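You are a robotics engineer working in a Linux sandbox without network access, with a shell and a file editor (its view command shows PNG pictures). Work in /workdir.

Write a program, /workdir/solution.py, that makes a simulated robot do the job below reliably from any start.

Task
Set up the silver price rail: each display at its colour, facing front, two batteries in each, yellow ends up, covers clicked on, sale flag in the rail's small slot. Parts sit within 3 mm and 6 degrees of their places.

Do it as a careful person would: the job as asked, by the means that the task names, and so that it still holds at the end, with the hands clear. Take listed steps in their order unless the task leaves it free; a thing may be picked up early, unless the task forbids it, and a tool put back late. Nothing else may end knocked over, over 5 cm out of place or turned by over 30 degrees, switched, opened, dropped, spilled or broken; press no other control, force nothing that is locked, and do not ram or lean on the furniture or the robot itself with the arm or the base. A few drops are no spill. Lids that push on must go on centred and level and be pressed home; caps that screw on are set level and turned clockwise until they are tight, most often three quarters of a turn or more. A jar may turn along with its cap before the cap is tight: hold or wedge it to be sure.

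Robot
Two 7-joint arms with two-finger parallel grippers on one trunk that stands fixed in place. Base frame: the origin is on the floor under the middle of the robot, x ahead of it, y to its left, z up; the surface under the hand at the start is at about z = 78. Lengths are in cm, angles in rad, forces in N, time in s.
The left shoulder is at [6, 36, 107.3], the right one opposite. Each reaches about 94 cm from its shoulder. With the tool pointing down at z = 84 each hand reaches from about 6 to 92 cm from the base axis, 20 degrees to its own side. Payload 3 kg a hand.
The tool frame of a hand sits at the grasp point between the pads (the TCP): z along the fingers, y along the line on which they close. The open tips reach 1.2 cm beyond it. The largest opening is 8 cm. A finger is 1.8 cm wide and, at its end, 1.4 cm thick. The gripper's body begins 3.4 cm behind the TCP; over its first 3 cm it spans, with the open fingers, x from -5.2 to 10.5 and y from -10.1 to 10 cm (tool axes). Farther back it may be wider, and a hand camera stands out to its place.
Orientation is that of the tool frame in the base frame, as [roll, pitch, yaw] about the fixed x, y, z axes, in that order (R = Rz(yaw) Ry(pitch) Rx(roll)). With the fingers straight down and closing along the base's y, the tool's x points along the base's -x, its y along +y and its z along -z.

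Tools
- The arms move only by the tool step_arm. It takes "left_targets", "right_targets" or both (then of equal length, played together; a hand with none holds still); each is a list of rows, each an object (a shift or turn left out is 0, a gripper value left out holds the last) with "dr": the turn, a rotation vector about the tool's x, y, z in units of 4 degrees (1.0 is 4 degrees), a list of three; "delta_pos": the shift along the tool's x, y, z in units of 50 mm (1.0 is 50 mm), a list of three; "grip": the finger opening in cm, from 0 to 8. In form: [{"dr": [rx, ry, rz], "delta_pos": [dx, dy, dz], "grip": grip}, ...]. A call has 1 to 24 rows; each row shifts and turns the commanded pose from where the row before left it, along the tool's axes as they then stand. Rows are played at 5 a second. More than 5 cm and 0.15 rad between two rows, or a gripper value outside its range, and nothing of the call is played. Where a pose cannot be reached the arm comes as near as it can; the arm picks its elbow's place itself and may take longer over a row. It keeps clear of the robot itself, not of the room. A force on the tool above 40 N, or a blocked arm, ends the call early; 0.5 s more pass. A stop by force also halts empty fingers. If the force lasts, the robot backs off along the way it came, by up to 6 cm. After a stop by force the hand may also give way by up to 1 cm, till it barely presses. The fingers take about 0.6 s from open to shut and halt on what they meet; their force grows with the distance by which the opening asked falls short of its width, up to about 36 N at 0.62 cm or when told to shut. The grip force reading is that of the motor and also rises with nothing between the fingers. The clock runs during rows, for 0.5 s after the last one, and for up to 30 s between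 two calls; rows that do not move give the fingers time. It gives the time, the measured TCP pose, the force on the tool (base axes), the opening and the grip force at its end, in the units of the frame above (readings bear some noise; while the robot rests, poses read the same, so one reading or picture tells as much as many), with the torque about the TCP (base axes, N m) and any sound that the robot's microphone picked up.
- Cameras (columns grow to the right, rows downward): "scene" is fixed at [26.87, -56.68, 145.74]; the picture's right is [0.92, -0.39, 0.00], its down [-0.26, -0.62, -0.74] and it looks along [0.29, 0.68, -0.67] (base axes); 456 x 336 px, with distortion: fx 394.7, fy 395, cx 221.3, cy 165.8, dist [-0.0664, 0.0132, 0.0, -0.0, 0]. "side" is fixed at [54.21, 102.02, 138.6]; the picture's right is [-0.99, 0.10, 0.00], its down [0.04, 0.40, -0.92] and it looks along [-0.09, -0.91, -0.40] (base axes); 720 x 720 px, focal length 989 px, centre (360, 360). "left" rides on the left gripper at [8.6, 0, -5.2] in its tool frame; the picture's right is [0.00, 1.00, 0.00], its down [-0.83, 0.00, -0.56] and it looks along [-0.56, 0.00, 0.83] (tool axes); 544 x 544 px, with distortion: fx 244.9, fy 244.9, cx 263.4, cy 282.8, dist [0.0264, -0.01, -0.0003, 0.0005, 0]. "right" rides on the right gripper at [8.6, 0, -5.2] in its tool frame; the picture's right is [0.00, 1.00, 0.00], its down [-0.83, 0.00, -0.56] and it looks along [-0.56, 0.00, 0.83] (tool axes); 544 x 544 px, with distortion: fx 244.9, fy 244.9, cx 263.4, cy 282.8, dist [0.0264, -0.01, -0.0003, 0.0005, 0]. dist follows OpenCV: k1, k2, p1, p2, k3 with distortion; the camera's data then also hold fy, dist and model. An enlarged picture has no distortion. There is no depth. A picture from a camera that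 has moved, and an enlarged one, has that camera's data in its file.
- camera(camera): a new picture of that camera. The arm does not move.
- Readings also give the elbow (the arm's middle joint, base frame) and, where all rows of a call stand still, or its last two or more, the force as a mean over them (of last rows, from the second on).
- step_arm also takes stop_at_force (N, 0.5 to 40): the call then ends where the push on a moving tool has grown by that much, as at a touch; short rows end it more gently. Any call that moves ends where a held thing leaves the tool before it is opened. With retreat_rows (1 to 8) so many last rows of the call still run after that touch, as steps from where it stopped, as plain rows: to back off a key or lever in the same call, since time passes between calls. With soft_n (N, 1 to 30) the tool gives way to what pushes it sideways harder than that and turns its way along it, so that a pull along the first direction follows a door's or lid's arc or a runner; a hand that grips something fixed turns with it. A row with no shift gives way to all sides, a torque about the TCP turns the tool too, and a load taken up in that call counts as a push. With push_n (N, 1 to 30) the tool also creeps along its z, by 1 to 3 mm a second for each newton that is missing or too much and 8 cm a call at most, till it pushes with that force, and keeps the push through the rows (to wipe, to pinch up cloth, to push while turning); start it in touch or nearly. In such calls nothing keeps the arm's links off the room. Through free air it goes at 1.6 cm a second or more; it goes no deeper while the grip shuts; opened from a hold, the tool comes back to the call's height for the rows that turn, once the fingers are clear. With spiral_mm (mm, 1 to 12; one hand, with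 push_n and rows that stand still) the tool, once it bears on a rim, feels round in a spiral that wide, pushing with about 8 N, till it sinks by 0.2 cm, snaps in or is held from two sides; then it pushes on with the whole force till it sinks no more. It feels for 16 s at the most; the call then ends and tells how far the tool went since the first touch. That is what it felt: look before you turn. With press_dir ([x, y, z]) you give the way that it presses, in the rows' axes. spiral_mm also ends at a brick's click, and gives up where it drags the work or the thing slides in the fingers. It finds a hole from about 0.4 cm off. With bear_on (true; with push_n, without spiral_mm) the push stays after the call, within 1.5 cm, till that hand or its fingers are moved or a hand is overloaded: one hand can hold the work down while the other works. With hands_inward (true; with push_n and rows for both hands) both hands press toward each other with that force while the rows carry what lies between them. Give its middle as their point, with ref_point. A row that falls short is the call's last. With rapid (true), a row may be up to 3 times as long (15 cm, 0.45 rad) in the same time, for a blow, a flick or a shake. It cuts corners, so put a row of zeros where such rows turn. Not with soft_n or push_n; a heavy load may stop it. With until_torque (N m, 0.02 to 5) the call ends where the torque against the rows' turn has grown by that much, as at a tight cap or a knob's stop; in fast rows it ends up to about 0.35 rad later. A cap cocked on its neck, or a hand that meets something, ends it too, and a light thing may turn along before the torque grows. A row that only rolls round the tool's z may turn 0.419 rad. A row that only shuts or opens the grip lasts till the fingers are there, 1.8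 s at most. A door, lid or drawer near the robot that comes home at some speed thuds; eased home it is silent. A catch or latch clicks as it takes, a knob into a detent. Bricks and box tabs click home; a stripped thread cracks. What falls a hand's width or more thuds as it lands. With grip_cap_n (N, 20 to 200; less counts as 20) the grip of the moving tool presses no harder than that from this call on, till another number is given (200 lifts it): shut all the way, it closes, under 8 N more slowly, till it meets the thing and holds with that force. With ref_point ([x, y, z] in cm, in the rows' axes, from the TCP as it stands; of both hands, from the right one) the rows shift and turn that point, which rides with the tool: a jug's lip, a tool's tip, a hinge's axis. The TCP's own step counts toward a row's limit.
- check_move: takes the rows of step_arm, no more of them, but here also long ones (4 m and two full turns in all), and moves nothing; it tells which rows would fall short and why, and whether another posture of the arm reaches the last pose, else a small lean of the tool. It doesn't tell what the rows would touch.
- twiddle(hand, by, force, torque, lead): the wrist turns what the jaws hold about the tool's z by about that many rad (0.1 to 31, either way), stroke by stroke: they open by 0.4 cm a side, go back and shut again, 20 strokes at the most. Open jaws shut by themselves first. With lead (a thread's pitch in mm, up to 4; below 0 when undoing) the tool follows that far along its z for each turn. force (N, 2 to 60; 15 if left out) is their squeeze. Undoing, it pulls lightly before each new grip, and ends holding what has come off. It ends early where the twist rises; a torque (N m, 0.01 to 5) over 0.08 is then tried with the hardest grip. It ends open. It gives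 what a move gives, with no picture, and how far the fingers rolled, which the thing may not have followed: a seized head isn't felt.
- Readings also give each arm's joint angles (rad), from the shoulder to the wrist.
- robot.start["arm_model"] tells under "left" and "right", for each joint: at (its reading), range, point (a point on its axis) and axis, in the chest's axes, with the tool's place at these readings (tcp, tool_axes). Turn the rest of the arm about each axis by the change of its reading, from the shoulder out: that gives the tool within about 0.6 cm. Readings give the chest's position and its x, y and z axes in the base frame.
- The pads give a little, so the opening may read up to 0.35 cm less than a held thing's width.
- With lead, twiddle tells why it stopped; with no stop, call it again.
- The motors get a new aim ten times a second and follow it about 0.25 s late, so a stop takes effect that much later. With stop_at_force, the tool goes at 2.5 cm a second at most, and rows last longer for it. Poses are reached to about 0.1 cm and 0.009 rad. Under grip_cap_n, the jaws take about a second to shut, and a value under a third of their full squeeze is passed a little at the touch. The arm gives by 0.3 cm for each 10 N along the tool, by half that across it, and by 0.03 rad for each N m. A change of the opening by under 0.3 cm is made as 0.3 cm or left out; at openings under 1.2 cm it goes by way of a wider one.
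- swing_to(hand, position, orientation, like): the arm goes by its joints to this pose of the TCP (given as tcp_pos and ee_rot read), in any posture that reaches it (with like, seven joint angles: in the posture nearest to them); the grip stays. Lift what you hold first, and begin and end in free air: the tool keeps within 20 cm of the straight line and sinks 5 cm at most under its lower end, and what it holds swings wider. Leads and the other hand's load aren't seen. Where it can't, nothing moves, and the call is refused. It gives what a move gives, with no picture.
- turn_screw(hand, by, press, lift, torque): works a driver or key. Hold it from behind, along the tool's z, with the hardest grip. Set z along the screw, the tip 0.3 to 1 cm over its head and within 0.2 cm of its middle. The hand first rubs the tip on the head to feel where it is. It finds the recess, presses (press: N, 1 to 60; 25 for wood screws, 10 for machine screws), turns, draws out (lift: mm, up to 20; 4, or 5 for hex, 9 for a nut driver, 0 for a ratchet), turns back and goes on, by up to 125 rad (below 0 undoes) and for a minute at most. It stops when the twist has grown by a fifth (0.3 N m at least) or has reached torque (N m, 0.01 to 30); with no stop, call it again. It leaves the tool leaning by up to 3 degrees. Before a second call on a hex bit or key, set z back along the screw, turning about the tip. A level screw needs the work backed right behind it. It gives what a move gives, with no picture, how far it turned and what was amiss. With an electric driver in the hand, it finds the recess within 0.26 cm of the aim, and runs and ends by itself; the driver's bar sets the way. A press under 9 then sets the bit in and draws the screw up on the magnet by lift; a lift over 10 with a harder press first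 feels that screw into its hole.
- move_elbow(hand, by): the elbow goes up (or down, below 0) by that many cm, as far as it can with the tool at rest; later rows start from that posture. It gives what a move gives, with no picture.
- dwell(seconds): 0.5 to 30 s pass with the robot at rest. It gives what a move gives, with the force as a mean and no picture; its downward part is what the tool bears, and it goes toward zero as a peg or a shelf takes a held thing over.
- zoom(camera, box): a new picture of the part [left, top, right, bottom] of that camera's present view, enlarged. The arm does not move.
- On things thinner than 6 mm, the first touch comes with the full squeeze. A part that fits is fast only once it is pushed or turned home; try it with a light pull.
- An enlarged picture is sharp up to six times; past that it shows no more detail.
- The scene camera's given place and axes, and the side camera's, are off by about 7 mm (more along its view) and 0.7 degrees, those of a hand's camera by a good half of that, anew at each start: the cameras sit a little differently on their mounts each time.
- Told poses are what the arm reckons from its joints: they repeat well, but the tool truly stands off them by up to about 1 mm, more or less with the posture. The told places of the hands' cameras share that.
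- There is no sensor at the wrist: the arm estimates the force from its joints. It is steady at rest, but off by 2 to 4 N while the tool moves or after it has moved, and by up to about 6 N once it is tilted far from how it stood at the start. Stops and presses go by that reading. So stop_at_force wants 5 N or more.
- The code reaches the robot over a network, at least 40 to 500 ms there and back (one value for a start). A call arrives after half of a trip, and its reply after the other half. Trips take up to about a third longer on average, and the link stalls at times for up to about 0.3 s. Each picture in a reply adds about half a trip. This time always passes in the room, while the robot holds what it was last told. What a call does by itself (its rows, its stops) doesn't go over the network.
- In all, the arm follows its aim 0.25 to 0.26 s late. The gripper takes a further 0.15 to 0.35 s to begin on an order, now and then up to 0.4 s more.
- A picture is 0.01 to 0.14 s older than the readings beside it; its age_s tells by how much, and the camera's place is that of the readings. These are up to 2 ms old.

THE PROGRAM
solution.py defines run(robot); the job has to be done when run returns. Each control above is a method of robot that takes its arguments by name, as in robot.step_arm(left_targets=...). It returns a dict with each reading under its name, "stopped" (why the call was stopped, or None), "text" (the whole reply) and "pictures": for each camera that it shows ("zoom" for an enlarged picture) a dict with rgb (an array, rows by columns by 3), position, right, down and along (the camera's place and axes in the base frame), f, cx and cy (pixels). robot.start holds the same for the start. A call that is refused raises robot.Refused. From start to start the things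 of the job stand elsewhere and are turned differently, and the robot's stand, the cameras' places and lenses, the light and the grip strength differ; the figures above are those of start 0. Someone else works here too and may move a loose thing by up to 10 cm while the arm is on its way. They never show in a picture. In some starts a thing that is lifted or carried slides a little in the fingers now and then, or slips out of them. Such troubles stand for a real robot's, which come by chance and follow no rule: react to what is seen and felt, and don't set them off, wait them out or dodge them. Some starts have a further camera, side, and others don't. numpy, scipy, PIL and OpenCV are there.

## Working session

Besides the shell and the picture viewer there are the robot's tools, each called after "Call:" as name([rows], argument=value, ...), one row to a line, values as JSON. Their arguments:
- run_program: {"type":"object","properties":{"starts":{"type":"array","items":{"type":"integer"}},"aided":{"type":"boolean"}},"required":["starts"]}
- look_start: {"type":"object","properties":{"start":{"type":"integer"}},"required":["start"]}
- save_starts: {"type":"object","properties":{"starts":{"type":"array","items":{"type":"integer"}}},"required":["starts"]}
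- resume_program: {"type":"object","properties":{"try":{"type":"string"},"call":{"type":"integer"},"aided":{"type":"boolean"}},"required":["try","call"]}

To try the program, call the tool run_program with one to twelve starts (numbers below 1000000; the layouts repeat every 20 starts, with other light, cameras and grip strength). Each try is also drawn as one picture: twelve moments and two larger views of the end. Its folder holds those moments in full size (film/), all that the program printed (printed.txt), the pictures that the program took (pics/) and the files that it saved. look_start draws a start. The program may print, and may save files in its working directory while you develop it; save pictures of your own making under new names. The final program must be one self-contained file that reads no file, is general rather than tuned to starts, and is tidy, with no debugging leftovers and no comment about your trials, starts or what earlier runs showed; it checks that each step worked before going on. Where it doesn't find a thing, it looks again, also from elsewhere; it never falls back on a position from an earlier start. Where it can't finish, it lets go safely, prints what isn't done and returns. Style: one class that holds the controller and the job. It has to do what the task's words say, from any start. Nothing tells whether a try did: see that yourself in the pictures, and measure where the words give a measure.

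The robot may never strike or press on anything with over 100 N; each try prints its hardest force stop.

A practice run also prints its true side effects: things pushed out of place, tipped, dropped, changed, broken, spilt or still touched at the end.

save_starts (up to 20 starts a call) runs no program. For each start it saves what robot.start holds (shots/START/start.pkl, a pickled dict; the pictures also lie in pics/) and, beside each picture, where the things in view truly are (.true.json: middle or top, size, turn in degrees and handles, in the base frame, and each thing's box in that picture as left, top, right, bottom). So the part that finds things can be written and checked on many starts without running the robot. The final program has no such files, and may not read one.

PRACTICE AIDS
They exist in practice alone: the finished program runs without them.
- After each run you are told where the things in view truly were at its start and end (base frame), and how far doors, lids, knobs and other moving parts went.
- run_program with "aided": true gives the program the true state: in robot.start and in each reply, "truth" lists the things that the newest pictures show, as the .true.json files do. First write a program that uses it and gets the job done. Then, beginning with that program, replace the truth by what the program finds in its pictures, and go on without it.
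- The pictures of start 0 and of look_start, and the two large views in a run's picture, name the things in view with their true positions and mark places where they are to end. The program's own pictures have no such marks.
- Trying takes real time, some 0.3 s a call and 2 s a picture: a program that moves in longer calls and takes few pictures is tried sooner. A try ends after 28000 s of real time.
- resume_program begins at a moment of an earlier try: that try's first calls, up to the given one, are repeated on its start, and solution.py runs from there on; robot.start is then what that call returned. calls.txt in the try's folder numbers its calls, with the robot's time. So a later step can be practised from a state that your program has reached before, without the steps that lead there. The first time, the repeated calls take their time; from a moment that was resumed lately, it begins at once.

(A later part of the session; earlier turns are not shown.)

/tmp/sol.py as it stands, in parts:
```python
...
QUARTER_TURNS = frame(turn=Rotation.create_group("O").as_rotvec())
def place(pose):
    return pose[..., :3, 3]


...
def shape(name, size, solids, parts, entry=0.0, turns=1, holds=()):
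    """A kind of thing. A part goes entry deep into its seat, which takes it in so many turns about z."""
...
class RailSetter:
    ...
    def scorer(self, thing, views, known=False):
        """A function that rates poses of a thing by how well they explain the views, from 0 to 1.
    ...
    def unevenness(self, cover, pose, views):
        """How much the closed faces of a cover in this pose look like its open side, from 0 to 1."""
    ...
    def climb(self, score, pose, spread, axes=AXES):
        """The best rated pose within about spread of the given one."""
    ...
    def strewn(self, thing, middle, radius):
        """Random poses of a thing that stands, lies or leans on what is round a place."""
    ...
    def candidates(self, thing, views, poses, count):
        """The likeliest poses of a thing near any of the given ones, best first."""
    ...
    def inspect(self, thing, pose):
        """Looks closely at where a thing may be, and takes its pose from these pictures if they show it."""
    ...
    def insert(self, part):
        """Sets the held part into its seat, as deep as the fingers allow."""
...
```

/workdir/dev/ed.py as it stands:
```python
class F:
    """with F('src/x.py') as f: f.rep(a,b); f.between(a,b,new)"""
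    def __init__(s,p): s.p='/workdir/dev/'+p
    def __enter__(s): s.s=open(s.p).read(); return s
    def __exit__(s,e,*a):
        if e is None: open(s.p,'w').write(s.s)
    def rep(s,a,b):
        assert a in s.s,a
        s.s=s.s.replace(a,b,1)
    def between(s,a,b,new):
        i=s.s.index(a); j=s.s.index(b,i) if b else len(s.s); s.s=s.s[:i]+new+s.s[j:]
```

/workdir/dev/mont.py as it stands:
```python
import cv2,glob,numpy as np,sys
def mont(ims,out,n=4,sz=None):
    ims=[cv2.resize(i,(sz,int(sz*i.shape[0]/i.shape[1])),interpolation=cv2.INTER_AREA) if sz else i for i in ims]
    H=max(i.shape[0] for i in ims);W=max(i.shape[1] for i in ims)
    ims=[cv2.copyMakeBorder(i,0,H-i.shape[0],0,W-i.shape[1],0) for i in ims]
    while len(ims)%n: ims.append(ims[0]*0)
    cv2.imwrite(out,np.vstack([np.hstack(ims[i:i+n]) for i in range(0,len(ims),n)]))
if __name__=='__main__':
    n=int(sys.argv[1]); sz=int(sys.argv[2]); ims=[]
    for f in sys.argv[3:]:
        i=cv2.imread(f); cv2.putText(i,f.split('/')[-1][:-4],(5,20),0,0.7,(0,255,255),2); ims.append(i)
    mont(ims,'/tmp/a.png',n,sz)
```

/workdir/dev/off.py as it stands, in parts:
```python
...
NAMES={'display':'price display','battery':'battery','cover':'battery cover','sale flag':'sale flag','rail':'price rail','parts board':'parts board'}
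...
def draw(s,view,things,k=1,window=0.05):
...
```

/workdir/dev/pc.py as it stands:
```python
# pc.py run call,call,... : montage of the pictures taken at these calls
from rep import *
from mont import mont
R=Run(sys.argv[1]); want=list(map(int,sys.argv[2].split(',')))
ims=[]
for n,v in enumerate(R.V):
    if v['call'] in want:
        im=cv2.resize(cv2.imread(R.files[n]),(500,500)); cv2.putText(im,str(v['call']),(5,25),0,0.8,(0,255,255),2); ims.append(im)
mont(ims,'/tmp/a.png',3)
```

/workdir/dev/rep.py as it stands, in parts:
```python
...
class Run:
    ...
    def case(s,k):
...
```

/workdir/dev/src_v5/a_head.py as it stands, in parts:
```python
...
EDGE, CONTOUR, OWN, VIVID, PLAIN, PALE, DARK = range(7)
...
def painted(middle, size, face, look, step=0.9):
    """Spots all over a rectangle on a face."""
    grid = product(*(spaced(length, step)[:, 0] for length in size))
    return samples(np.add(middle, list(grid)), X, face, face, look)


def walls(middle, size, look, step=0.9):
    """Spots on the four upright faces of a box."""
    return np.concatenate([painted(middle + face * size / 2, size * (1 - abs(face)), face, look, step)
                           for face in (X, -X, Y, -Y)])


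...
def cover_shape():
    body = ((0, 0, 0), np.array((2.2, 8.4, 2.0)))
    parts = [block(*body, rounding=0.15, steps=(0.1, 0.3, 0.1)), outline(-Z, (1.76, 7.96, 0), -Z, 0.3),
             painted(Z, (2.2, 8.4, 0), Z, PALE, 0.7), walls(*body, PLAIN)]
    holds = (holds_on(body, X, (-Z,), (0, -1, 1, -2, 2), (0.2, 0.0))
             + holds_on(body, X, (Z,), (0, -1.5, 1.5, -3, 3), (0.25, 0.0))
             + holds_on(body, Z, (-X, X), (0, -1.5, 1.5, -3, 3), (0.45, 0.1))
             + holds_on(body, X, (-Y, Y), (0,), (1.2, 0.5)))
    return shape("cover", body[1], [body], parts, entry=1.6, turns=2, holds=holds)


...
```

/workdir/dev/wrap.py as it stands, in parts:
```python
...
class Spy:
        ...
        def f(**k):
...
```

```bash
cd /workdir/dev; sed -n '/FIT cover.*call 5[5-9][0-9]/,/FIT END/p' ../runs/050_start10/log.txt | cut -c1-230 | head -52
```

```text
FIT cover [44.55 18.86 80.3 ] call 559 l passes 2 at [ 0.65 -3.    0.  ] way [-1.  0.  0.] cl [0. 0. 1.] c 3.0
  step 560 l 11 [44.4, 21.82, 91.38] F [-0.2, -0.5, 1.2] w 4.01 q [-0.1 -0.1  0.5  2.7  0.1  0.6 -1.3]  
   M171 cover  [561] r 0.90 moved [-0.02  0.03 -0.05  0.3  -0.26 -0.06] err None 
  step 562 l 3 [44.4, 21.83, 83.24] F [-1.0, 0.5, 0.5] w 4.01 q [-0.2  0.1  0.5  2.7 -0.2  0.3 -1. ]  
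   M172 cover  [563] r 0.91 moved [ 0.    0.01  0.01 -0.2  -0.11  0.01] err None 
  step 564 l 8 [44.47, 21.95, 80.87] F [0.0, -0.4, 1.2] w 4.01 q [-0.1  0.2  0.4  2.7 -0.3  0.3 -0.9]  
  step 565 l 1 [44.46, 21.96, 80.87] F [0.9, -0.2, 0.6] w 1.71 q [-0.1  0.2  0.4  2.7 -0.3  0.3 -0.9]  
  step 566 l 8 [44.43, 21.97, 91.97] F [0.7, -0.7, -0.4] w 1.52 q [-0.2 -0.2  0.5  2.7  0.1  0.6 -1.3]  
   M173 cover HELD [567] r 0.91 moved [-0.26  0.08  0.14  1.2  -0.72 -0.  ] err None [-2.96 -0.3   0.47]
NEXT r passes 1 at [0. 3. 0.] way [ 0. -1.  0.] cl [1. 0. 0.] c 0.0
  step 568 l 10 [50.6, 13.97, 101.58] F [-0.8, -0.8, -1.9] w 1.48 q [-0.  -0.1  0.3  2.4  1.1  0.9 -2.1]  
  step 569 r 12 [50.39, -4.8, 119.59] F [1.5, -0.6, -0.7] w 3.46 q [-1.  -0.8  1.1  2.1  1.4  1.6 -0.2]  
  step 570 r 4 [50.33, 4.43, 110.36] F [3.1, -2.6, 1.2] w 3.46 q [-1.1 -0.8  1.4  2.1  1.6  1.4 -0.2]  
   M174 cover  [571] r 0.84 moved [ 0.04  0.2  -0.09 -0.68  2.19 -1.79] err None 
  step 572 r 2 [50.39, 7.57, 107.53] F [3.6, -0.2, 0.9] w 3.46 q [-1.1 -0.8  1.5  2.1  1.7  1.4 -0.2]  
   M175 cover  [573] r 0.81 moved [-0.02 -0.05  0.11 -0.24 -1.81  0.49] err None 
  step 574 r 9 [50.36, 9.61, 105.56] F [3.4, -1.6, -1.5] w 3.46 q [-1.1 -0.9  1.5  2.1  1.7  1.3 -0.2]  
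  step 575 r 1 [50.36, 9.61, 105.57] F [3.6, -2.1, -1.6] w 2.2 q [-1.1 -0.9  1.5  2.1  1.7  1.3 -0.2]  
  step 576 l 1 [50.82, 14.08, 101.6] F [6.4, -0.7, -4.3] w 2.87 q [-0.  -0.1  0.3  2.4  1.1  0.9 -2. ]  
  step 577 l 8 [50.36, 15.64, 102.95] F [-2.7, 4.5, -3.5] w 2.96 q [-0.  -0.2  0.3  2.4  1.   1.  -2. ] ft hand): the force on the tool passed its limit a 
  step 578 l 1 [50.41, 15.46, 102.89] F [0.2, -1.3, -3.9] w 2.93 q [-0.  -0.2  0.3  2.4  1.   1.  -2. ]  
  step 579 l 15 [48.34, 18.16, 103.43] F [-2.2, -1.7, -5.6] w 2.96 q [-0.  -0.3  0.3  2.5  0.9  1.  -1.7] ft hand): the force on the tool passed its limit a 
   M176 cover HELD [580] r 0.75 moved [ 0.32  0.53 -0.29  1.74  1.32  0.92] err None [-0.29  0.1   3.61]
NEXT l passes 0 at [0. 0. 1.] way [ 0.  0. -1.] cl [-1.  0.  0.] c 0.6
  step 581 r 14 [50.33, 8.65, 105.64] F [2.9, 0.2, -0.6] w 2.17 q [-1.1 -1.   1.5  2.1  1.8  1.4 -1.8]  
  step 582 l 5 [50.23, 26.42, 117.97] F [-0.3, -0.5, -2.4] w 3.46 q [-0.1 -0.3  0.   2.3  0.8  1.4 -1.9]  
  step 583 l 4 [50.05, 17.13, 108.85] F [0.3, -0.8, -1.5] w 3.46 q [ 0.  -0.3  0.2  2.4  1.   1.1 -1.9]  
   M177 cover  [584] r 0.68 moved [-0.03 -0.26  0.2   6.48 -1.03  0.  ] err None 
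  step 585 l 2 [50.19, 12.97, 105.72] F [-0.2, -0.1, -1.3] w 3.46 q [ 0.1 -0.2  0.3  2.4  1.   0.9 -1.9]  
   M178 cover  [586] r 0.67 moved [ 0.12 -0.12 -0.17  3.85  0.11  1.51] err None 
  step 587 l 8 [50.22, 11.62, 104.16] F [-0.4, 1.3, -1.6] w 3.46 q [ 0.1 -0.2  0.3  2.4  0.9  0.8 -1.8]  
  step 588 l 1 [50.21, 11.62, 104.16] F [-1.4, 1.3, -1.3] w 2.2 q [ 0.1 -0.2  0.3  2.4  0.9  0.8 -1.8]  
  step 589 r 1 [50.35, 8.66, 105.66] F [2.9, 0.0, -0.9] w 3.46 q [-1.1 -1.   1.5  2.1  1.8  1.4 -1.8]  
  step 590 r 7 [50.41, -1.31, 115.49] F [1.9, -0.5, -0.1] w 3.46 q [-1.1 -0.9  1.2  2.1  1.6  1.6 -1.8]  
  step 591 r 1 [50.4, -1.29, 115.49] F [1.7, 0.0, -0.2] w 3.46 q [-1.1 -0.9  1.2  2.1  1.6  1.6 -1.8]  
  step 592 r 15 [35.95, -46.03, 110.05] F [1.6, 0.1, 0.9] w 3.46 q [-1.5 -1.3  0.8  2.6  0.8  1.6 -1.1]  
  step 593 l 10 [54.54, 18.31, 92.22] F [-1.4, 0.2, 2.2] w 2.2 q [ 0.   0.1  0.3  2.3 -0.1  0.7 -1.2]  
   M179 cover HELD [594] r 0.64 moved [ 0.04  0.14  0.06  0.19  2.59 -0.15] err None [0.04 0.21 1.06]
   M180 display  [594] r 0.69 moved [-0.04  0.17  0.03  0.51  0.07  0.79] err None 
  step 595 l 2 [57.27, 18.59, 92.68] F [-0.8, -0.4, 1.0] w 2.2 q [ 0.   0.2  0.3  2.2 -0.   0.7 -1.2]  
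  step 596 l 1 [57.24, 18.6, 92.67] F [-0.2, 0.1, 1.2] w 2.2 q [ 0.   0.2  0.3  2.3 -0.   0.7 -1.2]  
  step 597 l 5 [57.34, 18.56, 91.99] F [0.4, -0.2, 1.3] w 2.2 q [ 0.   0.2  0.3  2.3 -0.   0.7 -1.2]  
   M181 cover HELD [598] r 0.65 moved [-0.05 -0.    0.03  0.3  -0.2  -0.01] err None [-0.01  0.21  1.09]
   M182 display  [594, 598] r 0.67 moved [-0.01 -0.03 -0.02 -0.31 -0.02 -0.41] err None 
  step 599 l 5 [57.27, 18.53, 91.05] F [-1.4, -0.2, 1.6] w 2.2 q [ 0.   0.2  0.3  2.3 -0.1  0.7 -1.2]  
   M183 cover HELD [600] r 0.66 moved [ 0.07  0.03 -0.05  0.16  0.29  0.1 ] err None [0.06 0.23 1.05]
   M184 display  [594, 600] r 0.65 moved [-0.    0.    0.01  0.   -0.01 -0.  ] err None 
  step 601 l 8 [57.23, 18.55, 89.38] F [0.5, -0.6, 1.9] w 2.2 q [ 0.   0.3  0.3  2.3 -0.1  0.6 -1.2] ft hand): the force on the tool changed by as much 
   M185 cover HELD [602] r 0.73 moved [-0.11 -0.06  0.07  0.03 -0.54  0.1 ] err None [-0.04  0.17  1.12]
  step 603 l 3 [57.29, 18.54, 89.34] F [-2.8, 1.5, 12.3] w 2.2 q [ 0.   0.3  0.3  2.3 -0.   0.6 -1.2]  
  step 604 l 2 [57.27, 18.54, 89.31] F [-3.1, 1.3, 16.1] w 2.2 q [ 0.   0.3  0.3  2.3 -0.   0.6 -1.2]  
  step 605 l 2 [57.32, 18.61, 89.2] F [-4.6, 2.1, 17.1] w 2.2 q [ 0.   0.3  0.3  2.3 -0.   0.6 -1.2]  
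```

```bash
cd /workdir/runs; for d in 04[5-9]_* ; do tr ';' '\n' < $d/printed.txt | grep -E 'SLIP|refind|nograsp|NOPLAN|push@|pass@' | grep -v DROP | sed "s/^/$d /" | cut -c1-190; done | head -80; for d in 051_*; do echo $d $(wc -l < $d/calls.txt); done; head -3 051_start206/calls.txt | cut -c1-200
```

```text
045_start3  l passes 0 at [0.  0.  0.8] way [ 0.  0. -1.] cl [-1.  0.  0.] c 0.0 cR0 not yet nograsp@123 swing_to@152 refind cover@124 True [ 42.33 -18.42  80.26] up1.00 e[-15.17 -11.92  -7.
045_start3  None cR0 not yet NOPLAN shove@164 [ 42.34 -24.42]>[ 42.33 -20.22] r z[ 0.  0. -1.] refind cover@172 True [ 42.34 -18.38  80.24] up1.00 e[-15.16 -11.88  -7.96  -0.37   2.53   0.  
045_start3  None cR0 not yet NOPLAN shove@184 [ 42.36 -24.38]>[ 42.35 -20.18] r z[ 0.  0. -1.] refind cover@192 True [ 42.35 -18.41  80.25] up1.00 e[-15.15 -11.91  -7.95  -0.27   2.38   0.  
045_start3  None cL0 not yet NOPLAN shove@246 [51.86  5.24]>[51.84 12.94] l z[ 0.3   0.   -0.96] refind cover@250 True [52.8  11.53 80.35] up1.00 e[ 0.    0.03 -0.05  0.05  1.2   0.  ]
045_start3  None cL0 not yet NOPLAN shove@262 [51.87  5.23]>[51.85 12.93] l z[ 0.3   0.   -0.96] refind cover@266 True [52.78 11.53 80.35] up1.00 e[-0.02  0.03 -0.05 -0.05  1.55  0.  ]
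045_start3  None cL0 not yet NOPLAN shove@278 [49.04  8.9 ]>[51.03  7.64] l z[ 0.3   0.   -0.96] refind cover@282 True [52.82 11.53 80.36] up1.00 e[ 0.02  0.03 -0.04  0.07  1.24  0.  ]
046_start3  None cL0 not yet NOPLAN shove@42 [50.01 11.83]>[48.43  0.75] l z[ 0.  0. -1.] refind cover@47 True [48.96  4.11 80.25] up0.94 e[ 0.06  0.01 -0.05 -0.54 20.21 21.  ]
046_start3  None cL0 not yet NOPLAN shove@59 [50.13 11.82]>[48.56  1.44] l z[ 0.  0. -1.] refind cover@65 True [48.89  4.11 80.27] up0.94 e[-0.01  0.01 -0.03 -1.01 19.15 21.  ]
046_start3  None cL0 not yet NOPLAN shove@77 [50.   11.83]>[48.41  0.74] l z[ 0.  0. -1.] refind cover@82 True [48.86  4.12 80.27] up0.94 e[ 0.06  0.02 -0.03 -0.76 19.97 21.  ]
046_start3  None cL0 not yet NOPLAN shove@138 [52.21  5.04]>[51.69 12.73] l z[ 0.3   0.   -0.96] refind cover@145 True [51.86 14.85 80.44] up-0.01 e[ 0.06  0.05 -0.06  0.48 90.72 90.  ]
046_start3  None cL0 not yet NOPLAN shove@157 [52.12  8.85]>[52.11 13.05] l z[ 0.3   0.   -0.96] refind cover@164 True [52.08 17.13 80.44] up-0.00 e[ 0.08  0.03 -0.06  0.16 90.16 90.  ]
046_start3  None cL0 not yet NOPLAN shove@176 [49.33 13.82]>[51.49 13.14] l z[ 0.3   0.   -0.96] refind cover@184 True [53.04 17.22 80.46] up-0.02 e[ 0.04  0.02 -0.04  0.05 90.99 90.  ]
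046_start3  None cL0 not yet NOPLAN shove@244 [ 53.62 -10.98]>[ 49.78 -10.23] l z[ 0.43  0.   -0.9 ] refind cover@255 True [51.19 -5.49 80.46] up-0.03 e[ 0.09  0.01 -0.04 -0.16 91.54 90.  ]
046_start3  l passes 2 at [ 1. -3.  0.] way [-1.  0.  0.] cl [0. 0. 1.] c 4.0 cL14 not yet pass@276 ok pass@289 ok nofit cov M29 0.61 nofit cov M30 0.61 nofit cov M35 0.61 nofit cov M36 0.61
046_start3  l passes 1 at [ 0.    3.   -0.75] way [0. 0. 1.] cl [1. 0. 0.] c 3.0 cL0 not yet nograsp@414 refind cover@415 True [51.05 -5.34 81.42] up-0.89 e[  0.05   0.06   0.02  -1.72 152.3
047_start101  bL0 not yet SLIP@161 z88.1 refind battery@162 True [47.97 -5.52 81.82] up1.00 eNone
047_start18 dL0 not yet SLIP@33 z87.47 refind display@34 True [58.56 25.32 82.07] up1.00 eNone
048_start110  bL0 not yet SLIP@157 z92.29 refind battery@158 True [42.34 -4.84 82.75] up0.87 eNone
048_start114  nofit dis M76 0.24 nograsp@70 swing_to@127 refind display@70 False [63.46  5.15 81.86] up1.00 eNone
048_start114 nofit dis M76 0.24 nograsp@70 swing_to@127 refind display@70 False [63.46  5.15 81.86] up1.00 eNone real 1476 cpu 188 pics 94
048_start120  nofit dis M72 0.22 nograsp@67 swing_to@145 swing_to@161 swing_to@189 refind display@67 False [53.52  8.3  81.9 ] up1.00 eNone
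048_start120 nofit dis M72 0.22 nograsp@67 swing_to@145 swing_to@161 swing_to@189 refind display@67 False [53.52  8.3  81.9 ] up1.00 eNone real 1434 cpu 186 pics 93
048_start123  cR0 not yet SLIP@241 z89.4 heard thud, thud, thud@242 swing_to@250 refind cover@242 True [ 43.15 -33.16  78.62] up-0.24 eNone
048_start123  cR0 not yet nograsp@316 refind cover@317 True [ 41.36 -19.77  79.58] up-0.56 eNone
048_start123  cR0 not yet NOPLAN shove@329 [ 39.85 -23.04]>[ 44.7  -22.04] r z[ 0.  0. -1.] refind cover@337 True [34.97 -7.57 78.64] up-0.36 eNone
048_start123  cR0 not yet NOPLAN shove@349 [31.08 -4.18]>[33.36 -3.06] r z[ 0.  0. -1.] refind cover@357 True [ 41.4  -19.63  79.81] up-0.48 eNone
048_start123  cR0 not yet NOPLAN shove@369 [ 39.91 -16.36]>[ 46.02 -19.  ] r z[ 0.  0. -1.] refind cover@377 True [ 55.51 -33.39  78.44] up-0.49 eNone
048_start123  cR0 not yet NOPLAN shove@389 [ 52.15 -36.69]>[ 51.26 -34.46] r z[ 0.  0. -1.] swing_to@403 refind cover@397 True [ 64.65 -45.53  79.72] up-0.47 eNone
048_start123  cR0 not yet nofit cov M170 0.49 nograsp@413 refind cover@413 True [34.93 -7.34 78.75] up-0.42 eNone
048_start123  cR0 not yet NOPLAN shove@449 [31.03 -3.95]>[33.32 -2.84] r z[ 0.  0. -1.] refind cover@457 True [ 45.47 -14.94  79.79] up-0.43 eNone
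048_start123  cR0 not yet NOPLAN shove@469 [ 50.87 -14.95]>[ 46.67 -14.95] r z[ 0.  0. -1.] refind cover@477 True [ 41.04 -20.95  82.68] up-0.51 eNone
048_start123  cR0 not yet nograsp@508 refind cover@509 True [34.85 -9.04 78.68] up-0.46 eNone
048_start123  cR0 not yet NOPLAN shove@523 [ 30.96 -12.43]>[ 33.24 -13.54] r z[ 0.  0. -1.] refind cover@531 True [ 41.31 -20.68  79.79] up-0.58 eNone
048_start123  cR0 not yet NOPLAN shove@555 [ 39.82 -17.41]>[ 45.93 -20.06] r z[ 0.  0. -1.] refind cover@563 True [ 41.37 -22.67  79.57] up-0.56 eNone
049_start132  bR0 not yet SLIP@117 z92.78 refind battery@118 True [ 43.02 -20.16  81.96] up1.00 eNone
049_start134  bR0 not yet SLIP@135 z89.03 refind battery@136 True [ 62.82 -15.46  81.86] up1.00 eNone
049_start134  cL0 not yet SLIP@298 z92.15 heard thud@298 refind cover@299 True [58.18 20.54 80.3 ] up1.00 eNone
049_start134  cL0 not yet nofit cov M163 0.45 nograsp@315 refind cover@316 True [56.81 15.01 80.28] up1.00 eNone
049_start140  dR0 not yet SLIP@77 z90.43 refind display@78 True [53.41 -7.34 81.95] up1.00 eNone
049_start140  bR0 not yet SLIP@202 z93.87 heard thud@202 refind battery@203 True [55.43 -5.72 81.57] up1.00 eNone
049_start142 dL0 not yet SLIP@31 z88.75 refind display@32 True [43.61 20.49 81.87] up1.00 eNone
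049_start142  cL0 not yet SLIP@264 z92.11 heard thud@264 refind cover@265 True [42.76  8.68 80.25] up0.91 eNone
049_start142  cL0 not yet NOPLAN shove@302 [45.46  4.55]>[39.07  5.64] l z[ 0.  0. -1.] refind cover@310 True [40.54  9.78 80.27] up1.00 eNone
049_start142  sL0 not yet SLIP@356 z97.66 refind sale flag@359 True [ 52.4  -18.62  83.53] up1.00 eNone
051_start204 313
051_start205 317
051_start206 449
051_start207 314
051_start208 314
051_start209 343
051_start218 311
051_start219 315
051_start224 310
051_start225 304
1 2.7 s step_arm
2 6.4 s step_arm
3 9.1 s step_arm
```

```bash
cd /workdir/dev; cat c5.py; grep -n -E 'M[0-9]+ cover' ../runs/050_start0/log.txt | sed -n '/\[4[4-9][0-9], /p;/\[[5-6][0-9][0-9], /p' | cut -c1-200; grep -E 'M[0-9]+ cover' ../runs/050_start6/log.txt | grep '\[34' | cut -c1-200; python3 pc.py 050_start0 446,449,452,454,481,484,487,490,493
```

```text
# re-run the close inspection on logged 4-view sets
from rep import *
for name in sys.argv[2:]:
    R=Run(name); o=[]
    for k,m in enumerate(R.M):
        if len(m['views'])<3 or m['thing'][1] not in sys.argv[1] or R.V[m['views'][0]]['pic']['f']<300: continue
        c,th,vs,r=R.case(k)
        poses=c.candidates(th,vs,c.strewn(th,place(th.pose),1.5),6)
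        if not poses: o.append('none'); continue
        th.pose=poses[0]; p=c.measure(th,vs,(0.15,0.15,0.15,.05,.05,.05),least=-1)
        T=[t for t in r['truth'] if t['name']==NAMES[th.shape.name]] if r['truth'] else None
        good='?' if not T else ('T' if min(norm(place(p)-t['centre']) for t in T)<0.8 else 'F')
        o.append('%s%.2f/%.2f'%(good,c.scorer(th,vs)(p[None],blur=0.06)[0],r['rating']))
    print(name,*o,flush=True)
523:   M174 cover  [463, 465, 467, 469] r 0.90 moved [ 0.   -0.01 -0.01 -0.03  0.35  0.1 ] err [ 0.02 -0.01 -0.03 -0.74 90.1  90.  ] 
540:   M175 cover  [483, 485, 487, 489] r 0.67 moved [-0.03 -0.02 -0.04 -0.07  1.73 -0.23] err [  0.07   0.04   0.    -9.47 178.8  180.  ] 
547:   M176 cover  [495, 497, 499, 501] r 0.67 moved [-0.05 -0.01 -0.02  0.59  2.89 -0.07] err [  0.07   0.04   0.    -2.3  178.8  180.  ] 
562:   M177 cover  [521, 523, 525, 527] r 0.61 moved [ 0.05 -0.02 -0.04 -1.64 -0.48 -0.14] err [-12.51  -9.18  -6.55 -90.    59.27   0.  ] 
573:   M178 cover  [535, 537, 539, 543] r 0.68 moved [-0.02 -0.01 -0.07  0.02  0.54 -0.01] err [  0.06   0.06  -0.03  -5.9  178.98 180.  ] 
582:   M179 cover  [551, 553, 555, 557] r 0.67 moved [ 0.06 -0.01 -0.08 -1.73 -0.5   0.06] err [-12.25 -18.94  -7.68  89.68  73.36   0.  ] 
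589:   M180 cover  [563, 565, 567, 569] r 0.68 moved [-0.    0.01 -0.08  0.69  1.94  0.17] err [  0.02   0.06   0.22  31.36 175.2  180.  ] 
598:   M181 cover  [577, 579, 581, 583] r 0.68 moved [-0.03 -0.   -0.06  0.31  2.73 -0.23] err [  0.05   0.05  -0.   -50.96 179.52 180.  ] 
607:   M182 cover  [591, 593, 595, 597] r 0.70 moved [ 0.04 -0.   -0.13 -0.59 -0.05  0.3 ] err [-12.26 -19.83  -8.29  89.96 118.49   0.  ] 
616:   M183 cover  [603, 607, 609, 611] r 0.66 moved [ 0.03  0.   -0.16  0.94 -0.63  0.42] err [  0.03   0.05   0.17   0.84 178.49 180.  ] 
627:   M184 cover  [621, 623, 625, 627] r 0.68 moved [-0.03 -0.01 -0.06  0.14  1.31 -0.3 ] err [  0.06   0.05   0.01  44.78 179.31 180.  ] 
   M159 cover  [345, 347, 349, 351] r 0.75 moved [ 0.01  0.02  0.01  1.62 -1.56  0.59] err [  0.06   0.08  -0.16 -82.94 160.32 160.  ] 
```

```bash
cd /workdir/dev; cat > /tmp/q.py <<'E'
import sys; sys.path.insert(0,'/workdir/dev')
from rep import *
from mont import mont
R=Run('050_start6'); c,th,vs,r=R.case(159)
for rep in range(2):
    poses=c.candidates(th,vs,c.strewn(th,place(th.pose),1.5),6)
    score=c.scorer(th,vs)
    alike = QUARTER_TURNS[norm(abs(QUARTER_TURNS[:, :3, :3]) @ th.shape.size - th.shape.size, axis=1) < 0.5]
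    ps=[c.climb(score,t,np.repeat((0.15,0.03),3)) for t in poses[0]@alike]
    for p in ps: print('up %.2f r %.3f un %.2f'%(p[2,2],score(p[None],blur=0.06)[0],c.unevenness(th,p,vs)),place(p).round(2))
    print()
mont([cv2.resize(draw(c,v,[th]),(500,500)) for v in vs],'/tmp/a.png',4)
E
python3 /tmp/q.py
```

```text
up -0.95 r 0.761 un 0.00 [39.25 16.46 80.04]
up -0.95 r 0.763 un 0.00 [39.25 16.46 80.05]
up 0.95 r 0.875 un 1.00 [39.26 16.45 80.04]
up 0.94 r 0.877 un 1.00 [39.28 16.46 80.04]
up 0.28 r 0.875 un 1.00 [39.28 16.57 80.2 ]
up -0.28 r 0.859 un 1.00 [39.31 16.56 80.14]
up 0.26 r 0.850 un 1.00 [39.2  16.42 79.92]
up -0.28 r 0.864 un 1.00 [39.36 16.56 80.08]

up -0.95 r 0.760 un 0.00 [39.25 16.45 80.04]
up -0.95 r 0.762 un 0.00 [39.25 16.46 80.04]
up 0.95 r 0.876 un 1.00 [39.28 16.45 80.03]
up 0.95 r 0.877 un 1.00 [39.27 16.46 80.04]
up -0.28 r 0.865 un 1.00 [39.36 16.55 80.09]
up 0.28 r 0.869 un 1.00 [39.28 16.58 80.17]
up -0.28 r 0.865 un 1.00 [39.35 16.58 80.08]
up 0.28 r 0.863 un 1.00 [39.35 16.57 80.06]
```

View /tmp/a.png

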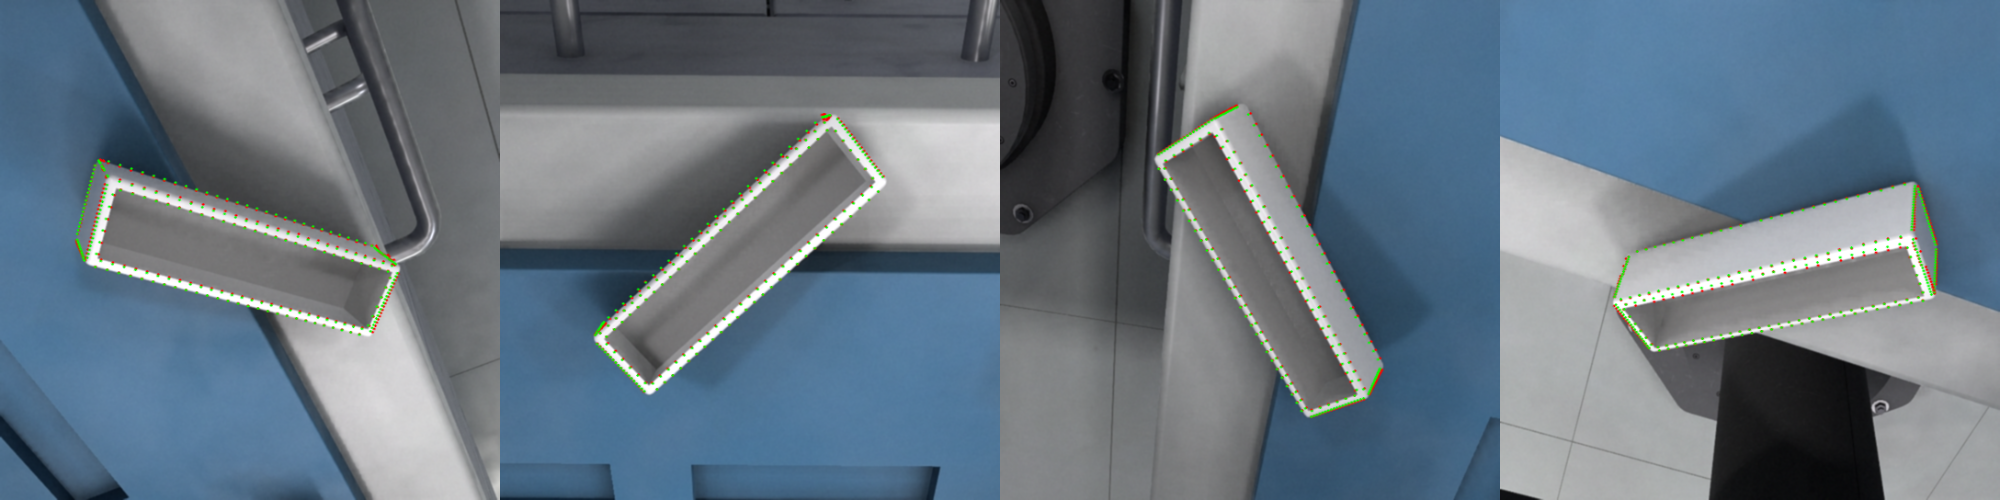

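```bash
cd /workdir/dev; cat off.py | head -20; cat > c9.py <<'E'
# replay inspect (with turn choice) on logged 4-view sets of covers
from rep import *
for name in sys.argv[1:]:
    R=Run(name); o=[]
    for k,m in enumerate(R.M):
        if len(m['views'])<4 or m['thing'][1]!='cover' or R.V[m['views'][0]]['pic']['f']<300: continue
        c,th,vs,r=R.case(k); it=iter(vs); c.look_from=lambda *a:next(it); old=th.pose; conf=c.confirm
        c.confirm=lambda t,p,v,least:conf(t,p,v,-1)
        if not c.inspect(th,old): o.append('none'); continue
        p=th.pose; T=[t for t in r['truth'] if t['name']==NAMES['cover']] if r['truth'] else None
        good='?'
        if T:
            t=min(T,key=lambda t:norm(place(p)-t['centre']))
            good='F' if norm(place(p)-t['centre'])>0.8 else 'T' if abs(np.degrees(np.arccos(np.clip(p[2,2],-1,1)))-t['tilt'])<12 else 'TURNED'
        o.append('%s%.2f/%.2f(%.1f)'%(good,c.scorer(th,vs)(p[None],blur=0.06)[0],r['rating'],p[2,2]))
    print(name,*o,flush=True)
E
python3 - <<'E'
from ed import F
with F('src/a_head.py') as f:
    f.rep("painted(Z, (2.2, 8.4, 0), Z, PALE, 0.7), walls(*body, PLAIN)]","painted(Z, (2.2, 8.4, 0), Z, PALE, 0.7), painted(-Z, (2.2, 8.4, 0), -Z, PLAIN, 0.7), walls(*body, PLAIN)]")
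E
./mk.sh; (timeout 560 python3 c9.py 050_start6 050_start0 050_start10 > /tmp/o1 2>&1 &  timeout 560 python3 c9.py 048_start123 050_start7 046_start3 > /tmp/o2 2>&1; wait); cat /tmp/o1 /tmp/o2
```

```text
import sys,pickle,time,numpy as np,cv2
from types import SimpleNamespace
src=''.join(open('/workdir/dev/src/'+f).read() for f in ('a_head.py','b_ctl.py','c_vis.py','d_job.py') if __import__('os').path.exists('/workdir/dev/src/'+f))
open('/tmp/sol.py','w').write(src); sys.path.insert(0,'/tmp')
from sol import *
np.set_printoptions(precision=2,suppress=True,linewidth=200)
NAMES={'display':'price display','battery':'battery','cover':'battery cover','sale flag':'sale flag','rail':'price rail','parts board':'parts board'}
def err(th,truth):
    T=[t for t in truth if t['name']==NAMES[th.shape.name]]
    if not T: return None
    t=min(T,key=lambda t:norm(place(th.pose)-t['centre']))
    return np.r_[place(th.pose)-t['centre'],(np.degrees(heading(th.pose))-t['yaw']-90+90)%180-90,np.degrees(np.arccos(min(1,th.pose[2,2])))]
def draw(s,view,things,k=1,window=0.05):
    im=np.clip(view.image*170,0,255).astype(np.uint8)[...,::-1]; im=cv2.resize(im,None,fx=k,fy=k,interpolation=cv2.INTER_CUBIC)
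    for th in things:
        m=s.match(th,th.pose,view,window)
        if not m: continue
        px,_=s.project(s.camera(view),view.lens,apply(th.pose,m.points))
        for a,b in zip(px,m.pixels):
            cv2.circle(im,tuple(((b+.5)*k*16-8).astype(int).tolist()),12,(0,0,255),-1,cv2.LINE_AA,4)
050_start6 T0.91/0.75(-0.9) T0.91/0.89(-0.9) T0.89/0.89(1.0) T0.91/0.80(-0.9) T0.91/0.79(-0.9) T0.93/0.91(-0.9) T0.90/0.90(1.0)
050_start0 T0.88/0.88(1.0) T0.91/0.83(-0.8) T0.90/0.90(-0.0) T0.86/0.67(-1.0) T0.87/0.67(-1.0) F0.65/0.61(-0.9) T0.86/0.68(-1.0) F0.65/0.67(0.0) T0.82/0.68(-1.0) T0.87/0.68(-1.0) F0.65/0.70(0.4) T0.83/0.66(-1.0) T0.86/0.68(-1.0)
050_start10 ?0.62/0.66(-0.5) ?0.62/0.68(-0.5) ?0.64/0.60(-0.4) ?0.57/0.55(0.1) ?0.66/0.68(-0.1) ?0.57/0.51(0.3) ?0.88/0.88(-0.0) ?0.90/0.85(-1.0) ?0.87/0.87(1.0) ?0.91/0.86(-1.0)
048_start123 none none ?0.63/0.70(-0.5) ?0.63/0.72(-1.0) ?0.68/0.72(-0.4) ?0.62/0.70(-1.0) ?0.68/0.69(-0.5) ?0.66/0.68(-0.5) ?0.63/0.63(-0.5) ?0.64/0.67(0.2) ?0.65/0.72(-0.5) none ?0.62/0.67(-1.0) ?0.62/0.69(-1.0) ?0.68/0.70(-0.5) ?0.63/0.66(-0.5) ?0.62/0.69(-1.0) ?0.61/0.72(-1.0)
050_start7 T0.80/0.80(1.0) T0.78/0.77(1.0) T0.75/0.76(1.0) TURNED0.68/0.67(0.1) T0.72/0.72(1.0) F0.62/0.66(-0.5) F0.62/0.68(-0.5) T0.71/0.73(1.0) F0.64/0.63(0.5) F0.64/0.64(0.9) T0.72/0.73(1.0) F0.60/0.59(-0.5) T0.77/0.78(1.0) TURNED0.69/0.70(-0.0) T0.75/0.75(1.0) F0.59/0.60(-0.5) F0.63/0.64(-0.5) T0.72/0.72(1.0) F0.61/0.55(-1.0) F0.62/0.61(-0.5) T0.75/0.75(1.0) F0.57/0.58(0.1) T0.80/0.80(1.0) T0.79/0.79(0.9) T0.79/0.79(0.9) T0.78/0.78(0.9)
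```

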